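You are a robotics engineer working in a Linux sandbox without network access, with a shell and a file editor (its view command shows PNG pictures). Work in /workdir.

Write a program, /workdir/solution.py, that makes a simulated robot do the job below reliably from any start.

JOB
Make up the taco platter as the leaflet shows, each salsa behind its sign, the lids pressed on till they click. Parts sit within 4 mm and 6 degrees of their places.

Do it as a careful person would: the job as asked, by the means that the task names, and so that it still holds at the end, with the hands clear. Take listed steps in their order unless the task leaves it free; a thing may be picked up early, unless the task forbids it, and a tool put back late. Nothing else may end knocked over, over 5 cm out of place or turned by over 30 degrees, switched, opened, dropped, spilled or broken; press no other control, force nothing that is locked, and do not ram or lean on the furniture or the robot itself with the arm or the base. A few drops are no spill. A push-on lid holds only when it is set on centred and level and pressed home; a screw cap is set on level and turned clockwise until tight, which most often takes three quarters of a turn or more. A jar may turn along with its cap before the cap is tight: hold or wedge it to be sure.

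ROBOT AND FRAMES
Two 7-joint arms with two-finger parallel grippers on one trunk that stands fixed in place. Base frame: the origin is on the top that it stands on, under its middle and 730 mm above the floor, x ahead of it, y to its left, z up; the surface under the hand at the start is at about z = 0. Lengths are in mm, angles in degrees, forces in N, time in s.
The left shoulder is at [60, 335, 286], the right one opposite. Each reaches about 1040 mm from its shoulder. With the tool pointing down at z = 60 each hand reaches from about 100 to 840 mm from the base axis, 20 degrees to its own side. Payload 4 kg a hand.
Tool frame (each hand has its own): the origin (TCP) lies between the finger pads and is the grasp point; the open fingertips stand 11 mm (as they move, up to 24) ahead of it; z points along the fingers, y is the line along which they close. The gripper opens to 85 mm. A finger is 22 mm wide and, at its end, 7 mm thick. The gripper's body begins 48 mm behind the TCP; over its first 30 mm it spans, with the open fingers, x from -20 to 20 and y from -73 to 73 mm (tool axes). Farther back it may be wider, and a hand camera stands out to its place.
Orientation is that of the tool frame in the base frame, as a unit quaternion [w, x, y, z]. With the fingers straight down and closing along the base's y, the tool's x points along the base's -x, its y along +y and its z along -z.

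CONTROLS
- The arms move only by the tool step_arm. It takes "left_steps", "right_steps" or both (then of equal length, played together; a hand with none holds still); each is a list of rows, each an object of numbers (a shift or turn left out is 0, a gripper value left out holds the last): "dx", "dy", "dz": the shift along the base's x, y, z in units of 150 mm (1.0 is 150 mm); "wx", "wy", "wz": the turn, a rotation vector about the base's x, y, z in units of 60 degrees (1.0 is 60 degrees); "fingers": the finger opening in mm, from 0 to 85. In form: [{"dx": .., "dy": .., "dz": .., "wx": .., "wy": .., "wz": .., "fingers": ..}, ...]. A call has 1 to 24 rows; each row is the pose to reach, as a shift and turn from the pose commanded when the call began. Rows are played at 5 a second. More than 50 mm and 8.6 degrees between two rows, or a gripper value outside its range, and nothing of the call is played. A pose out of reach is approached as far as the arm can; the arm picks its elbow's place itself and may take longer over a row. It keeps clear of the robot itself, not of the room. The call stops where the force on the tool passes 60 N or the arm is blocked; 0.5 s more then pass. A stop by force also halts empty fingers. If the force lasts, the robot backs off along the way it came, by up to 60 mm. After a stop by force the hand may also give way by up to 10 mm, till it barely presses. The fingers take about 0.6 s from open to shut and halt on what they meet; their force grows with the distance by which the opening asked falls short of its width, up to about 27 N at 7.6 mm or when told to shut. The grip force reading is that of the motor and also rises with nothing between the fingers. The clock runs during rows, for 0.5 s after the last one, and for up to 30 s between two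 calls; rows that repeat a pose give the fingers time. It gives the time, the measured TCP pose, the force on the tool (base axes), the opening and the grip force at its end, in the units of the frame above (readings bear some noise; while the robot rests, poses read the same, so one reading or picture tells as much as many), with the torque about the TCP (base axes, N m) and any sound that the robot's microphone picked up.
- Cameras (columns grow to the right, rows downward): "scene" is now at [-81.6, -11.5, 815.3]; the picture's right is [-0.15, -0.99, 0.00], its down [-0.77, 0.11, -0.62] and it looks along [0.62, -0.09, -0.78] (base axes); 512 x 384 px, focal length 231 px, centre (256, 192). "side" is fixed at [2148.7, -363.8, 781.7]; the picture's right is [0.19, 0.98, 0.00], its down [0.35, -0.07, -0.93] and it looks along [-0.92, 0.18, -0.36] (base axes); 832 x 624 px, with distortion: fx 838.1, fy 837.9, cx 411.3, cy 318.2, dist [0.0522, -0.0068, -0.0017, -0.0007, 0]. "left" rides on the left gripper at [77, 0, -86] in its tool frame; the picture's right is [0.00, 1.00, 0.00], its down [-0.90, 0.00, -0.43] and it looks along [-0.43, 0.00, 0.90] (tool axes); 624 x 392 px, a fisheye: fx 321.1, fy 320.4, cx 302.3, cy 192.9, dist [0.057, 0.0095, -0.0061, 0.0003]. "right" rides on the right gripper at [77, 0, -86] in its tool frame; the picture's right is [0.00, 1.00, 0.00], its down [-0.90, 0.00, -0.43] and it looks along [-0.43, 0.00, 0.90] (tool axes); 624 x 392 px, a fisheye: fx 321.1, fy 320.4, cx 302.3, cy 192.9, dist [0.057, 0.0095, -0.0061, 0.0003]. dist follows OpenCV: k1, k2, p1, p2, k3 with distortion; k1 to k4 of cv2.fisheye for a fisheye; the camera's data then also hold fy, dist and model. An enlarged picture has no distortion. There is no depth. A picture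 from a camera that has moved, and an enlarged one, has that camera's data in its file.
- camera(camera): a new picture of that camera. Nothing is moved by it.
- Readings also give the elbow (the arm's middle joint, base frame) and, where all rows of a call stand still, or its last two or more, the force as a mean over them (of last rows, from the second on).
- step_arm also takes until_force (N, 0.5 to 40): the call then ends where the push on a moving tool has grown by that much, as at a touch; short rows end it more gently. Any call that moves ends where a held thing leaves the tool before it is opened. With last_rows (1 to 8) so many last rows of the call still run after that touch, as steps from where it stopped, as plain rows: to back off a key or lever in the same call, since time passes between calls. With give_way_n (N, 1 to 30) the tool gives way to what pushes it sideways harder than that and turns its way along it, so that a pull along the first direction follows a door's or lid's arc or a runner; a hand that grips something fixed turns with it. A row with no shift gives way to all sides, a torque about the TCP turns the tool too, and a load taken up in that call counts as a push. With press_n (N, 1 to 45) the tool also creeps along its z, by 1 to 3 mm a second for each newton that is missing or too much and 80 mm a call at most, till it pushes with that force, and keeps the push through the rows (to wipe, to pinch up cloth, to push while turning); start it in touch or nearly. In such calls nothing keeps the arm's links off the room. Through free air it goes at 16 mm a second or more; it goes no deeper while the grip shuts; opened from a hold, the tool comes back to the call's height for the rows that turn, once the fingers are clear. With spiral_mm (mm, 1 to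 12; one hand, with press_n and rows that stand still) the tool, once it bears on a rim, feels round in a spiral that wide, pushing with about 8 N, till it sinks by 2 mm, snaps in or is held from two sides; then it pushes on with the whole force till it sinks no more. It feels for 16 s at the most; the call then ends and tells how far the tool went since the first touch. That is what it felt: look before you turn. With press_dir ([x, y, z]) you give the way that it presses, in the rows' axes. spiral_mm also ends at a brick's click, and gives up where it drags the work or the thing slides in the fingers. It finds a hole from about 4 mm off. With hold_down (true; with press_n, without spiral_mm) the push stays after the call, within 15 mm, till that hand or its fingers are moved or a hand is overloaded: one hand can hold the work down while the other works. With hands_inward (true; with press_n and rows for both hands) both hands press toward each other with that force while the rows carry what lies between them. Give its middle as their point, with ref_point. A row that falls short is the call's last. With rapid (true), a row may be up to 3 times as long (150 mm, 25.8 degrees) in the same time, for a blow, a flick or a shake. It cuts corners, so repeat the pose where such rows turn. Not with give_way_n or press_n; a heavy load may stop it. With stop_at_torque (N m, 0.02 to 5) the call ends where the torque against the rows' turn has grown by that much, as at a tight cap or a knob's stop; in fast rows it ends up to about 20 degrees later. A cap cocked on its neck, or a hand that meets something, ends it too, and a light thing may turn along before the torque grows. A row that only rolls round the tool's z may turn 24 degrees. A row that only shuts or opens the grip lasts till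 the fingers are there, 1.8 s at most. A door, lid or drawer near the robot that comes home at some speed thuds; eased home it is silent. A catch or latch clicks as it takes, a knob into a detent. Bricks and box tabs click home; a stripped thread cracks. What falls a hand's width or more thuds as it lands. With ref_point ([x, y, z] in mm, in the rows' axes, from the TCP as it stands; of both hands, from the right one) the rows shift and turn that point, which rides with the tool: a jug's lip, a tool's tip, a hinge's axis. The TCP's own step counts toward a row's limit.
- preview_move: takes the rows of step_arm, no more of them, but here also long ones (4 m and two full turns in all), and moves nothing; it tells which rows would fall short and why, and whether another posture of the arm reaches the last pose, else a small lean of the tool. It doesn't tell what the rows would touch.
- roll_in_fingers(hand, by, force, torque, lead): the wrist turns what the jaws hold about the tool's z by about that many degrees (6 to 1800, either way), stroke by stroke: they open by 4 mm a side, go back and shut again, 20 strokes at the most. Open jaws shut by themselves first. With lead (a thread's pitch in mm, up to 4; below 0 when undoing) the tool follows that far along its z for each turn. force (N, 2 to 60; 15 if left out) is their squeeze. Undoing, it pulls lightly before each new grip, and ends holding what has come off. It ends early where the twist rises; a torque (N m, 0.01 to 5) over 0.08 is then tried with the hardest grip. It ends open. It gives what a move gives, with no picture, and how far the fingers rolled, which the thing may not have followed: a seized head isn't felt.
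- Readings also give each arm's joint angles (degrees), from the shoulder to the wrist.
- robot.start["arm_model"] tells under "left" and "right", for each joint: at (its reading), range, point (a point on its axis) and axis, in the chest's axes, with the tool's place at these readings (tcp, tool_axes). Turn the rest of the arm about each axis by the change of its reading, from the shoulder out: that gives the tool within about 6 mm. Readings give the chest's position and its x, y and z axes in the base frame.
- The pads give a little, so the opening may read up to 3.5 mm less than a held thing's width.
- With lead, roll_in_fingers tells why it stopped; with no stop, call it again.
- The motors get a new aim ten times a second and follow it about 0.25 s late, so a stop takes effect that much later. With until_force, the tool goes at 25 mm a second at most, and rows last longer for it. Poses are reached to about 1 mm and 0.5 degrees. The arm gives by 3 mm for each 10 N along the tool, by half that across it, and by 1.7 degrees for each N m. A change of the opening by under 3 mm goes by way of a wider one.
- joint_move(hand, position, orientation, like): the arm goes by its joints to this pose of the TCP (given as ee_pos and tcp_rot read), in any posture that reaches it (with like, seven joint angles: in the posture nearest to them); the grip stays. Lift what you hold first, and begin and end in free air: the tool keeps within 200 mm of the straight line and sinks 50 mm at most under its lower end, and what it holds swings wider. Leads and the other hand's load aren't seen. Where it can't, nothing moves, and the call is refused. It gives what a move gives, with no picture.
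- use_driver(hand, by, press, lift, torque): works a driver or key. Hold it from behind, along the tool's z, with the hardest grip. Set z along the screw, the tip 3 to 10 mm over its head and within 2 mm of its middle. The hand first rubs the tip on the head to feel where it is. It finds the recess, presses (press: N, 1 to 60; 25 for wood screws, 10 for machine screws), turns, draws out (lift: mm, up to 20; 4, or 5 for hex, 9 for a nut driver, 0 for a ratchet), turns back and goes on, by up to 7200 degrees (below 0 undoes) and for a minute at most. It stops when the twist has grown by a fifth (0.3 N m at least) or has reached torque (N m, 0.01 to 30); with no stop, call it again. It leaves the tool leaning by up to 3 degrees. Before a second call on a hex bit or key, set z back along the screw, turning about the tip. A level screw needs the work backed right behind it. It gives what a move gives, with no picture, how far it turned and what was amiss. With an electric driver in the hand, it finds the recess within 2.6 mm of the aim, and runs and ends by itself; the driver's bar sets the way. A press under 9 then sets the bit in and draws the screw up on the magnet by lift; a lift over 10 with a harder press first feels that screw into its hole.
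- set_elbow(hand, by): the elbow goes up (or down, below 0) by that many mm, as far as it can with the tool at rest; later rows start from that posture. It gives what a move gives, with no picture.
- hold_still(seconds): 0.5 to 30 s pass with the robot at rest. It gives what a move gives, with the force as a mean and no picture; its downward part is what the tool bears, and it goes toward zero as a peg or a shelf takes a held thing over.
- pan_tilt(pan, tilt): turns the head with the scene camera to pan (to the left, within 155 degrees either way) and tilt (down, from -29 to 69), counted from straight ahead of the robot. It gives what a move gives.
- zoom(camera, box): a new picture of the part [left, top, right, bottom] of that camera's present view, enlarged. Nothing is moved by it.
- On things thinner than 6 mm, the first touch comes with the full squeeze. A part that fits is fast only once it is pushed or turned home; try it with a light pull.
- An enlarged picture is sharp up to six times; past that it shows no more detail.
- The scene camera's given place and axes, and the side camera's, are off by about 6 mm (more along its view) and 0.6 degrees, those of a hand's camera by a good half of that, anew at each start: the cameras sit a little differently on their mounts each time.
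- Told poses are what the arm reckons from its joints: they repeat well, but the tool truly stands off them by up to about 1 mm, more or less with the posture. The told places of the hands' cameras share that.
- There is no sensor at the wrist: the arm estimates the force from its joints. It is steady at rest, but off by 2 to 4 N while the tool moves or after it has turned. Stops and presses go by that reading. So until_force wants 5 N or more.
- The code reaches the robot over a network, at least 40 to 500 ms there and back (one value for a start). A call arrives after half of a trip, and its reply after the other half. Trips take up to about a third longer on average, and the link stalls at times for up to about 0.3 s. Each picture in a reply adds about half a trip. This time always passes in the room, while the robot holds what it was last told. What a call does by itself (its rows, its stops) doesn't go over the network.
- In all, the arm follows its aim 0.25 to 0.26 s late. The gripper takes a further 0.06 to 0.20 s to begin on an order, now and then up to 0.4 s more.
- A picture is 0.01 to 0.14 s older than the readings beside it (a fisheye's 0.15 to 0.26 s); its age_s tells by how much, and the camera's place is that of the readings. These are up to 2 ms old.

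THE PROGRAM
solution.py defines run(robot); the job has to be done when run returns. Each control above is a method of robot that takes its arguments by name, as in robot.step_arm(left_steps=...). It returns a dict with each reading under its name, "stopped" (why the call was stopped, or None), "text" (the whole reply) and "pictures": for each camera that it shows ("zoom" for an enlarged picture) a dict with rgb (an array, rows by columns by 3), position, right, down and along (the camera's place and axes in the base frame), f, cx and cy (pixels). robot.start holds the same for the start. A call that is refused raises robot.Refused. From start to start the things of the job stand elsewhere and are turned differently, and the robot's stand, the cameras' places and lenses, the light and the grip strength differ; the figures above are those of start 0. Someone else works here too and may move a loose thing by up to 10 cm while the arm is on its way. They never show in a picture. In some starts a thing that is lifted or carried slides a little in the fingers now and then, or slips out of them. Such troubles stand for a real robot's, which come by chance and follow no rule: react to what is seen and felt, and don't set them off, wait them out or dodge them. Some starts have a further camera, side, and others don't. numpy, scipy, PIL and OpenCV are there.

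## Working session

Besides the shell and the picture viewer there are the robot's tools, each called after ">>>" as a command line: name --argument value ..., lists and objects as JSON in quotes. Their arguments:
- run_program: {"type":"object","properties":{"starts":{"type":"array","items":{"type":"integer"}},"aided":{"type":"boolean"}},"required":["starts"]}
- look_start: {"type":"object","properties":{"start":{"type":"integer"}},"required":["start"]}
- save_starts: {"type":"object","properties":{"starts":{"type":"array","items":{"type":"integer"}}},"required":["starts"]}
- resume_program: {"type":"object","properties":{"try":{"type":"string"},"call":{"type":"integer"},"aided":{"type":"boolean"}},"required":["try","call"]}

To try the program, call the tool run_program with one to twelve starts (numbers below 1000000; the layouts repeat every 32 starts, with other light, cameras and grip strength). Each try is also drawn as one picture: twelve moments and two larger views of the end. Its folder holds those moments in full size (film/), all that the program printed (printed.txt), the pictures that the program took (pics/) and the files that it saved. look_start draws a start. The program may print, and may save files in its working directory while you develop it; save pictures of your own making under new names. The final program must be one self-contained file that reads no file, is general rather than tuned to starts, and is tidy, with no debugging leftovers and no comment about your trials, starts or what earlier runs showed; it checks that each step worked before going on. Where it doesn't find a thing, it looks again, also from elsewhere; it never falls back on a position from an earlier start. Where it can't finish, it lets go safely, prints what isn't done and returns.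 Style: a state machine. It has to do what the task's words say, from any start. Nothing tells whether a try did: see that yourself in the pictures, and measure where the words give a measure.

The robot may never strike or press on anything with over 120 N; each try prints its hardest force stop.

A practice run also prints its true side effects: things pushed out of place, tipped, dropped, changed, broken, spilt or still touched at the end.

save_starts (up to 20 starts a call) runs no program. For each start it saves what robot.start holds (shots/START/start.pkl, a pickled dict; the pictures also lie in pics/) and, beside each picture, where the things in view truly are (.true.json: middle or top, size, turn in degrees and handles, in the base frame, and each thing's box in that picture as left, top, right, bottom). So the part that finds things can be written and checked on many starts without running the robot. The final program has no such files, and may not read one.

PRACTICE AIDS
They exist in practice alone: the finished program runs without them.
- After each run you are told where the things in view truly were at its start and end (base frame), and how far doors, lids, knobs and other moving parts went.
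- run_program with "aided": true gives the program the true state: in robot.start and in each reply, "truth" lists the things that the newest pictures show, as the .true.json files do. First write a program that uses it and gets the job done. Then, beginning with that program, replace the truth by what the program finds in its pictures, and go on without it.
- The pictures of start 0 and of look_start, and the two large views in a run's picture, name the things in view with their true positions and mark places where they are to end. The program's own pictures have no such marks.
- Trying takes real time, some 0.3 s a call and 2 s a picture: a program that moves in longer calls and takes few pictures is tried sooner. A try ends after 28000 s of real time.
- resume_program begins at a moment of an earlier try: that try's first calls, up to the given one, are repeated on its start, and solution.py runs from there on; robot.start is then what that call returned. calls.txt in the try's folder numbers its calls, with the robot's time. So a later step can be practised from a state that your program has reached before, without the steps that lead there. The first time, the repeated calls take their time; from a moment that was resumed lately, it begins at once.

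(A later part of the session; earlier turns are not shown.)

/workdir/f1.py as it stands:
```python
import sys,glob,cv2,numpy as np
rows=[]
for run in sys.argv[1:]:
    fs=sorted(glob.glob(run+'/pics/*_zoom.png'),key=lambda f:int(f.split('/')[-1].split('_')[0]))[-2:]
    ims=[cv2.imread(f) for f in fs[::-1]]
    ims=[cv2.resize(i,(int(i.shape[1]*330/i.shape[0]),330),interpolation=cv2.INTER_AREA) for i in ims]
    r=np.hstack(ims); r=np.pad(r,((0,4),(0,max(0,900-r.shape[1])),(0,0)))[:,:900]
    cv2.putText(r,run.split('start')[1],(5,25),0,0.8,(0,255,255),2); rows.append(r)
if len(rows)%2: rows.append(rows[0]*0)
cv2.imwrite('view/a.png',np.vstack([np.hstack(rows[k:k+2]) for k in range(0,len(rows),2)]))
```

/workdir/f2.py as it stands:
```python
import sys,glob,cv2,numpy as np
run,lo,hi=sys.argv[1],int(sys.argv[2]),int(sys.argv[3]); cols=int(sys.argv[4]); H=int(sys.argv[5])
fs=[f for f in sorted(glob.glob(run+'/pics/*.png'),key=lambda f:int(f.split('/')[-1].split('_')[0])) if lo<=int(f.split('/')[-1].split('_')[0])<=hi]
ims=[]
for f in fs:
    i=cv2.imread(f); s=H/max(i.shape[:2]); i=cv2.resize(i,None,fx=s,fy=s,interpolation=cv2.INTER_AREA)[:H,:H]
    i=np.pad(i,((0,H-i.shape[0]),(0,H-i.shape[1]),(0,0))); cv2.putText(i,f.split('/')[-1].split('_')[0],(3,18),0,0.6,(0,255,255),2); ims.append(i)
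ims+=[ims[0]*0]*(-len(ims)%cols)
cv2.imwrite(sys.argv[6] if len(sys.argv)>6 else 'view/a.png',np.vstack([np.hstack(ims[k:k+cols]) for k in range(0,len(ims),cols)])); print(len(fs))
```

>>> run_program --starts '[195,196,203,213]'

```text
start 195: the program ran to its end; ended at 779 s after 394 calls; force stops 0; side effects: tp mango on the floor; picture: runs/048_start195/film.png
truly, at the start (base frame, mm): serving board middle [715.0, -75.0, 28.0], turned 90.0 degrees; steel taco rack middle [447.0, -408.0, 26.0], turned 139.0 degrees; black salsa rail middle [530.0, -75.0, 19.0], turned 90.0 degrees; beef taco middle [740.0, -524.0, 38.0], turned -72.0 degrees; beef taco middle [755.0, -395.0, 38.0], turned 90.0 degrees; beef taco middle [755.0, -315.0, 38.0], turned 90.0 degrees; lime half middle [613.0, -518.0, 24.0], turned 151.0 degrees; lime half middle [654.0, -372.0, 24.0], turned -100.0 degrees; red salsa cup middle [827.0, 338.0, 33.0], turned -146.0 degrees; red salsa sign middle [700.0, 340.0, 34.0], turned 90.0 degrees; green salsa cup middle [827.0, 149.0, 33.0], turned -60.0 degrees; green salsa sign middle [550.0, 340.0, 34.0], turned 90.0 degrees; orange salsa cup middle [781.0, 426.0, 21.0], turned -91.0 degrees; orange salsa sign middle [775.0, 340.0, 34.0], turned 90.0 degrees; white salsa cup middle [735.0, 248.0, 33.0], turned 160.0 degrees; white salsa sign middle [625.0, 340.0, 34.0], turned 90.0 degrees
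truly, at the end (base frame, mm): serving board middle [715.0, -75.0, 28.0], turned 90.0 degrees; steel taco rack middle [667.0, -117.0, 44.0], turned 90.0 degrees; black salsa rail middle [768.0, -74.0, 35.0], turned 90.0 degrees; beef taco middle [667.0, -183.0, 57.0], turned -90.0 degrees; beef taco middle [667.0, -117.0, 57.0], turned 90.0 degrees; beef taco middle [667.0, -50.0, 57.0], turned 90.0 degrees; lime half middle [635.0, 53.0, 40.0], turned -164.0 degrees; lime half middle [697.0, 54.0, 40.0], turned -71.0 degrees; red salsa cup middle [767.0, -186.0, 49.0], turned -176.0 degrees; red salsa sign middle [700.0, 340.0, 34.0], turned 90.0 degrees; green salsa cup middle [768.0, -111.0, 49.0], turned -75.0 degrees; green salsa sign middle [550.0, 340.0, 34.0], turned 90.0 degrees; orange salsa cup middle [1055.0, 782.0, -709.0], turned -134.0 degrees; orange salsa sign middle [775.0, 340.0, 34.0], turned 90.0 degrees; white salsa cup middle [735.0, 248.0, 33.0], turned 160.0 degrees; white salsa sign middle [625.0, 340.0, 34.0], turned 90.0 degrees
Setback in TAKE: the left arm was stopped (stopped in row 9 (left hand): the held thing left the tool; the commanded pose is now the measured one).
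Setback in SEARCH: the orange cup is not in sight.
Setback in SEARCH: the orange cup is not in sight.
Setback in SEARCH: the orange cup is not in sight.
Setback in SEARCH: the orange cup is not in sight.
Setback in SEARCH: the orange cup is not in sight.
Setback in SEARCH: the orange cup is not in sight.
Setback in SEARCH: the orange cup is not in sight.
Setback in SEARCH: the orange cup is not in sight.
Setback in SEARCH: the orange cup is not in sight.
Not done: orange cup, white cup, lid of the red cup, lid of the green cup, lid of the orange cup, lid of the white cup, red sign, green sign, orange sign, white sign.

start 196: the program ran to its end; ended at 778 s after 487 calls; force stops 0; side effects: none; picture: runs/048_start196/film.png
truly, at the start (base frame, mm): serving board middle [627.0, -66.0, 28.0], turned 91.0 degrees; steel taco rack middle [381.0, -402.0, 27.0], turned 17.0 degrees; black salsa rail middle [442.0, -68.0, 19.0], turned 91.0 degrees; beef taco middle [672.0, -513.0, 38.0], turned 113.0 degrees; beef taco middle [672.0, -385.0, 38.0], turned 91.0 degrees; beef taco middle [670.0, -305.0, 38.0], turned 91.0 degrees; lime half middle [556.0, -378.0, 24.0], turned 23.0 degrees; lime half middle [543.0, -545.0, 14.0], turned -74.0 degrees; red salsa cup middle [679.0, 272.0, 33.0], turned 3.0 degrees; red salsa sign middle [606.0, 349.0, 34.0], turned 91.0 degrees; green salsa cup middle [612.0, 193.0, 33.0], turned 93.0 degrees; green salsa sign middle [456.0, 347.0, 34.0], turned 91.0 degrees; orange salsa cup middle [571.0, 427.0, 21.0], turned 10.0 degrees; orange salsa sign middle [681.0, 350.0, 34.0], turned 91.0 degrees; white salsa cup middle [727.0, 423.0, 21.0], turned 80.0 degrees; white salsa sign middle [531.0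, 348.0, 34.0], turned 91.0 degrees
truly, at the end (base frame, mm): serving board middle [627.0, -66.0, 28.0], turned 91.0 degrees; steel taco rack middle [580.0, -108.0, 44.0], turned 91.0 degrees; black salsa rail middle [680.0, -65.0, 35.0], turned 91.0 degrees; beef taco middle [581.0, -174.0, 57.0], turned 91.0 degrees; beef taco middle [580.0, -108.0, 57.0], turned 91.0 degrees; beef taco middle [578.0, -42.0, 57.0], turned 91.0 degrees; lime half middle [607.0, 62.0, 40.0], turned 53.0 degrees; lime half middle [546.0, 61.0, 40.0], turned 61.0 degrees; red salsa cup middle [682.0, -176.0, 49.0], turned -41.0 degrees; red salsa sign middle [728.0, -175.0, 50.0], turned 91.0 degrees; green salsa cup middle [682.0, -102.0, 49.0], turned 78.0 degrees; green salsa sign middle [727.0, -101.0, 50.0], turned -89.0 degrees; orange salsa cup middle [680.0, -27.0, 49.0], turned -45.0 degrees; orange salsa sign middle [726.0, -27.0, 50.0], turned 91.0 degrees; white salsa cup middle [679.0, 46.0, 49.0], turned 35.0 degrees; white salsa sign middle [725.0, 47.0, 50.0], turned 91.0 degrees
The red sign is off its place and is set anew.
The green sign is off its place and is set anew.
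The platter is made up.

start 203: the program ran to its end; ended at 857 s after 475 calls; force stops 0; side effects: none; picture: runs/048_start203/film.png
truly, at the start (base frame, mm): serving board middle [565.0, -25.0, 28.0], turned 90.0 degrees; steel taco rack middle [287.0, -375.0, 25.0], turned 142.0 degrees; black salsa rail middle [380.0, -25.0, 19.0], turned 90.0 degrees; beef taco middle [605.0, -425.0, 38.0], turned 90.0 degrees; beef taco middle [605.0, -345.0, 38.0], turned 90.0 degrees; beef taco middle [605.0, -265.0, 38.0], turned 90.0 degrees; lime half middle [526.0, -501.0, 15.0], turned 170.0 degrees; lime half middle [488.0, -298.0, 24.0], turned -78.0 degrees; red salsa cup middle [555.0, 210.0, 33.0], turned 90.0 degrees; red salsa sign middle [550.0, 390.0, 34.0], turned 90.0 degrees; green salsa cup middle [640.0, 210.0, 33.0], turned 90.0 degrees; green salsa sign middle [400.0, 390.0, 34.0], turned 90.0 degrees; orange salsa cup middle [635.0, 298.0, 33.0], turned 92.0 degrees; orange salsa sign middle [625.0, 390.0, 34.0], turned 90.0 degrees; white salsa cup middle [681.0, 458.0, 21.0], turned 162.0 degrees; white salsa sign middle [475.0, 390.0, 34.0], turned 90.0 degrees
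truly, at the end (base frame, mm): serving board middle [565.0, -25.0, 28.0], turned 90.0 degrees; steel taco rack middle [516.0, -67.0, 44.0], turned 90.0 degrees; black salsa rail middle [618.0, -25.0, 35.0], turned 90.0 degrees; beef taco middle [516.0, -134.0, 57.0], turned 90.0 degrees; beef taco middle [515.0, -67.0, 57.0], turned 90.0 degrees; beef taco middle [516.0, 0.0, 57.0], turned 90.0 degrees; lime half middle [485.0, 103.0, 40.0], turned 49.0 degrees; lime half middle [547.0, 103.0, 40.0], turned -21.0 degrees; red salsa cup middle [619.0, -137.0, 49.0], turned 60.0 degrees; red salsa sign middle [665.0, -136.0, 50.0], turned 90.0 degrees; green salsa cup middle [619.0, -63.0, 49.0], turned 74.0 degrees; green salsa sign middle [665.0, -62.0, 50.0], turned -90.0 degrees; orange salsa cup middle [617.0, 12.0, 49.0], turned 62.0 degrees; orange salsa sign middle [665.0, 12.0, 50.0], turned 90.0 degrees; white salsa cup middle [618.0, 86.0, 49.0], turned 117.0 degrees; white salsa sign middle [665.0, 86.0, 50.0], turned 90.0 degrees
Setback in TAKE: the fingers met something at the lime.
The green sign is off its place and is set anew.
The platter is made up.

start 213: the program ran to its end; ended at 852 s after 489 calls; force stops 0; side effects: none; picture: runs/048_start213/film.png
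truly, at the start (base frame, mm): serving board middle [617.0, -77.0, 28.0], turned 90.0 degrees; steel taco rack middle [370.0, -446.0, 27.0], turned -103.0 degrees; black salsa rail middle [432.0, -78.0, 19.0], turned 90.0 degrees; beef taco middle [657.0, -477.0, 38.0], turned 90.0 degrees; beef taco middle [657.0, -397.0, 38.0], turned 90.0 degrees; beef taco middle [657.0, -317.0, 38.0], turned 90.0 degrees; lime half middle [612.0, -553.0, 16.0], turned -129.0 degrees; lime half middle [544.0, -307.0, 24.0], turned -95.0 degrees; red salsa cup middle [672.0, 438.0, 21.0], turned 123.0 degrees; red salsa sign middle [601.0, 338.0, 34.0], turned 90.0 degrees; green salsa cup middle [691.0, 158.0, 33.0], turned 90.0 degrees; green salsa sign middle [451.0, 337.0, 34.0], turned 90.0 degrees; orange salsa cup middle [338.0, 291.0, 21.0], turned 13.0 degrees; orange salsa sign middle [676.0, 338.0, 34.0], turned 90.0 degrees; white salsa cup middle [702.0, 263.0, 33.0], turned -123.0 degrees; white salsa sign middle [526.0, 337.0, 34.0], turned 90.0 degrees
truly, at the end (base frame, mm): serving board middle [617.0, -77.0, 28.0], turned 90.0 degrees; steel taco rack middle [568.0, -120.0, 44.0], turned -90.0 degrees; black salsa rail middle [670.0, -77.0, 35.0], turned 90.0 degrees; beef taco middle [569.0, -186.0, 57.0], turned 90.0 degrees; beef taco middle [569.0, -120.0, 57.0], turned 90.0 degrees; beef taco middle [568.0, -53.0, 57.0], turned 90.0 degrees; lime half middle [536.0, 50.0, 40.0], turned -79.0 degrees; lime half middle [598.0, 51.0, 40.0], turned -65.0 degrees; red salsa cup middle [670.0, -188.0, 49.0], turned 3.0 degrees; red salsa sign middle [717.0, -189.0, 50.0], turned 90.0 degrees; green salsa cup middle [671.0, -114.0, 49.0], turned 75.0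 degrees; green salsa sign middle [716.0, -114.0, 50.0], turned -90.0 degrees; orange salsa cup middle [669.0, -40.0, 49.0], turned -122.0 degrees; orange salsa sign middle [716.0, -41.0, 50.0], turned 90.0 degrees; white salsa cup middle [669.0, 34.0, 49.0], turned -153.0 degrees; white salsa sign middle [716.0, 34.0, 50.0], turned 90.0 degrees
The green sign is off its place and is set anew.
The green sign is off its place and is set anew.
The platter is made up.
```

```bash
cd /workdir; cmp solution.py final_048.py && echo same; python f1.py runs/048_start196 runs/048_start203 runs/048_start213; cp view/a.png view/b.png; python f2.py runs/048_start195 300 350 7 250; grep -n -i -E "start [0-9]|debug|trial|TODO|open\(|imwrite|pickle" solution.py | head
```

```text
same
17
```

View /workdir/view/b.png

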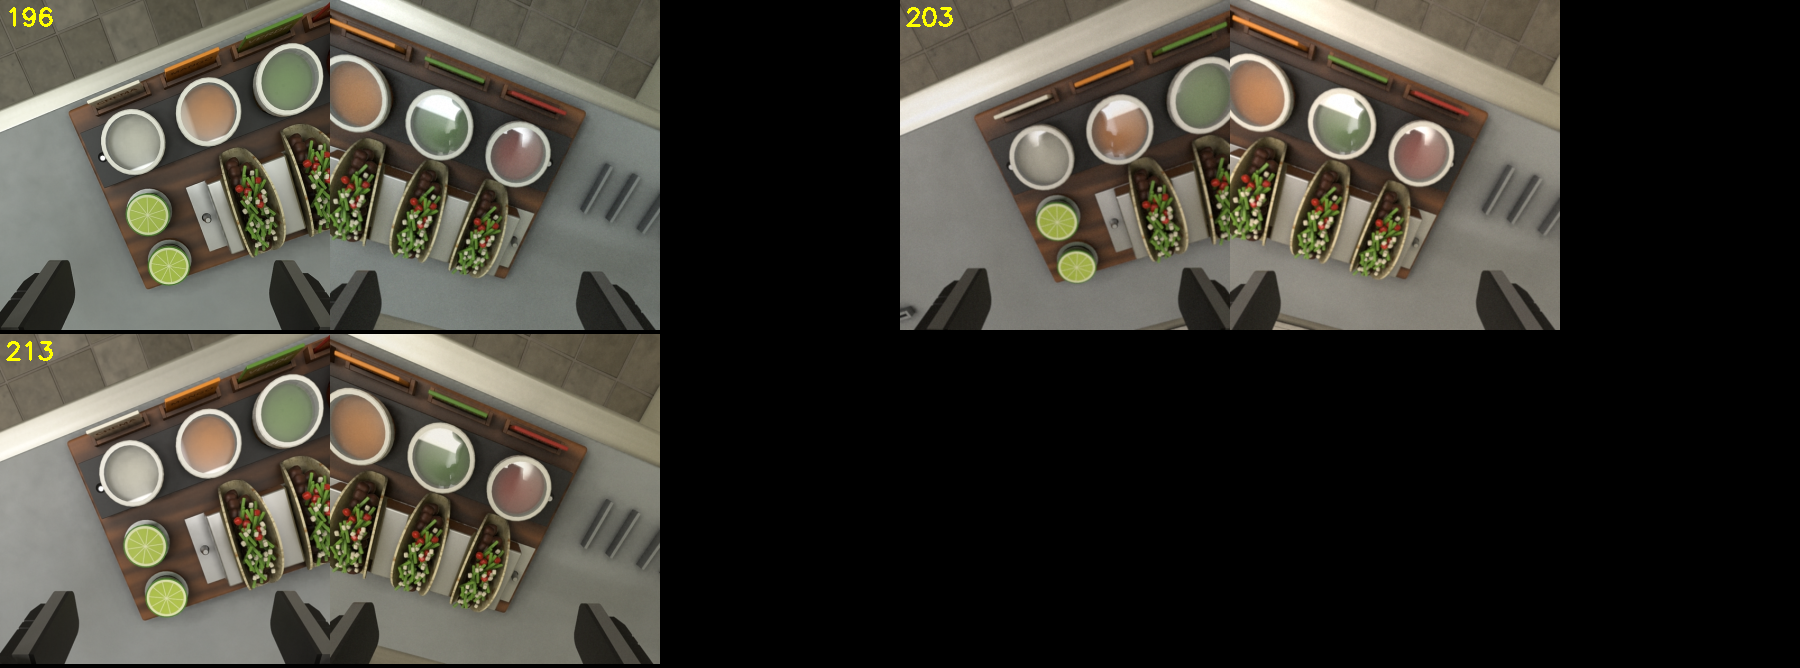

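View /workdir/view/a.png

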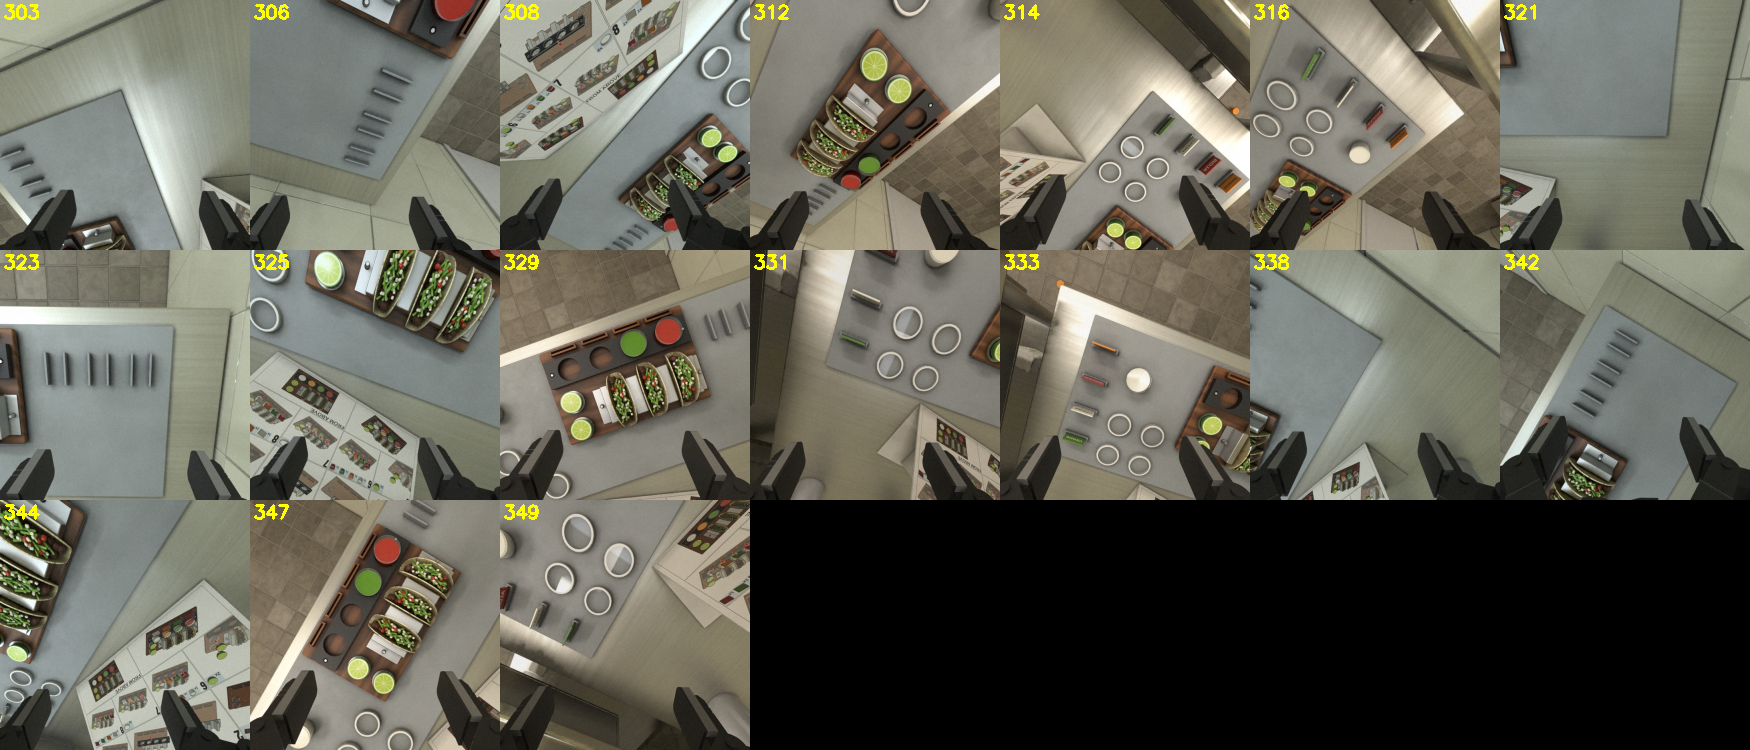

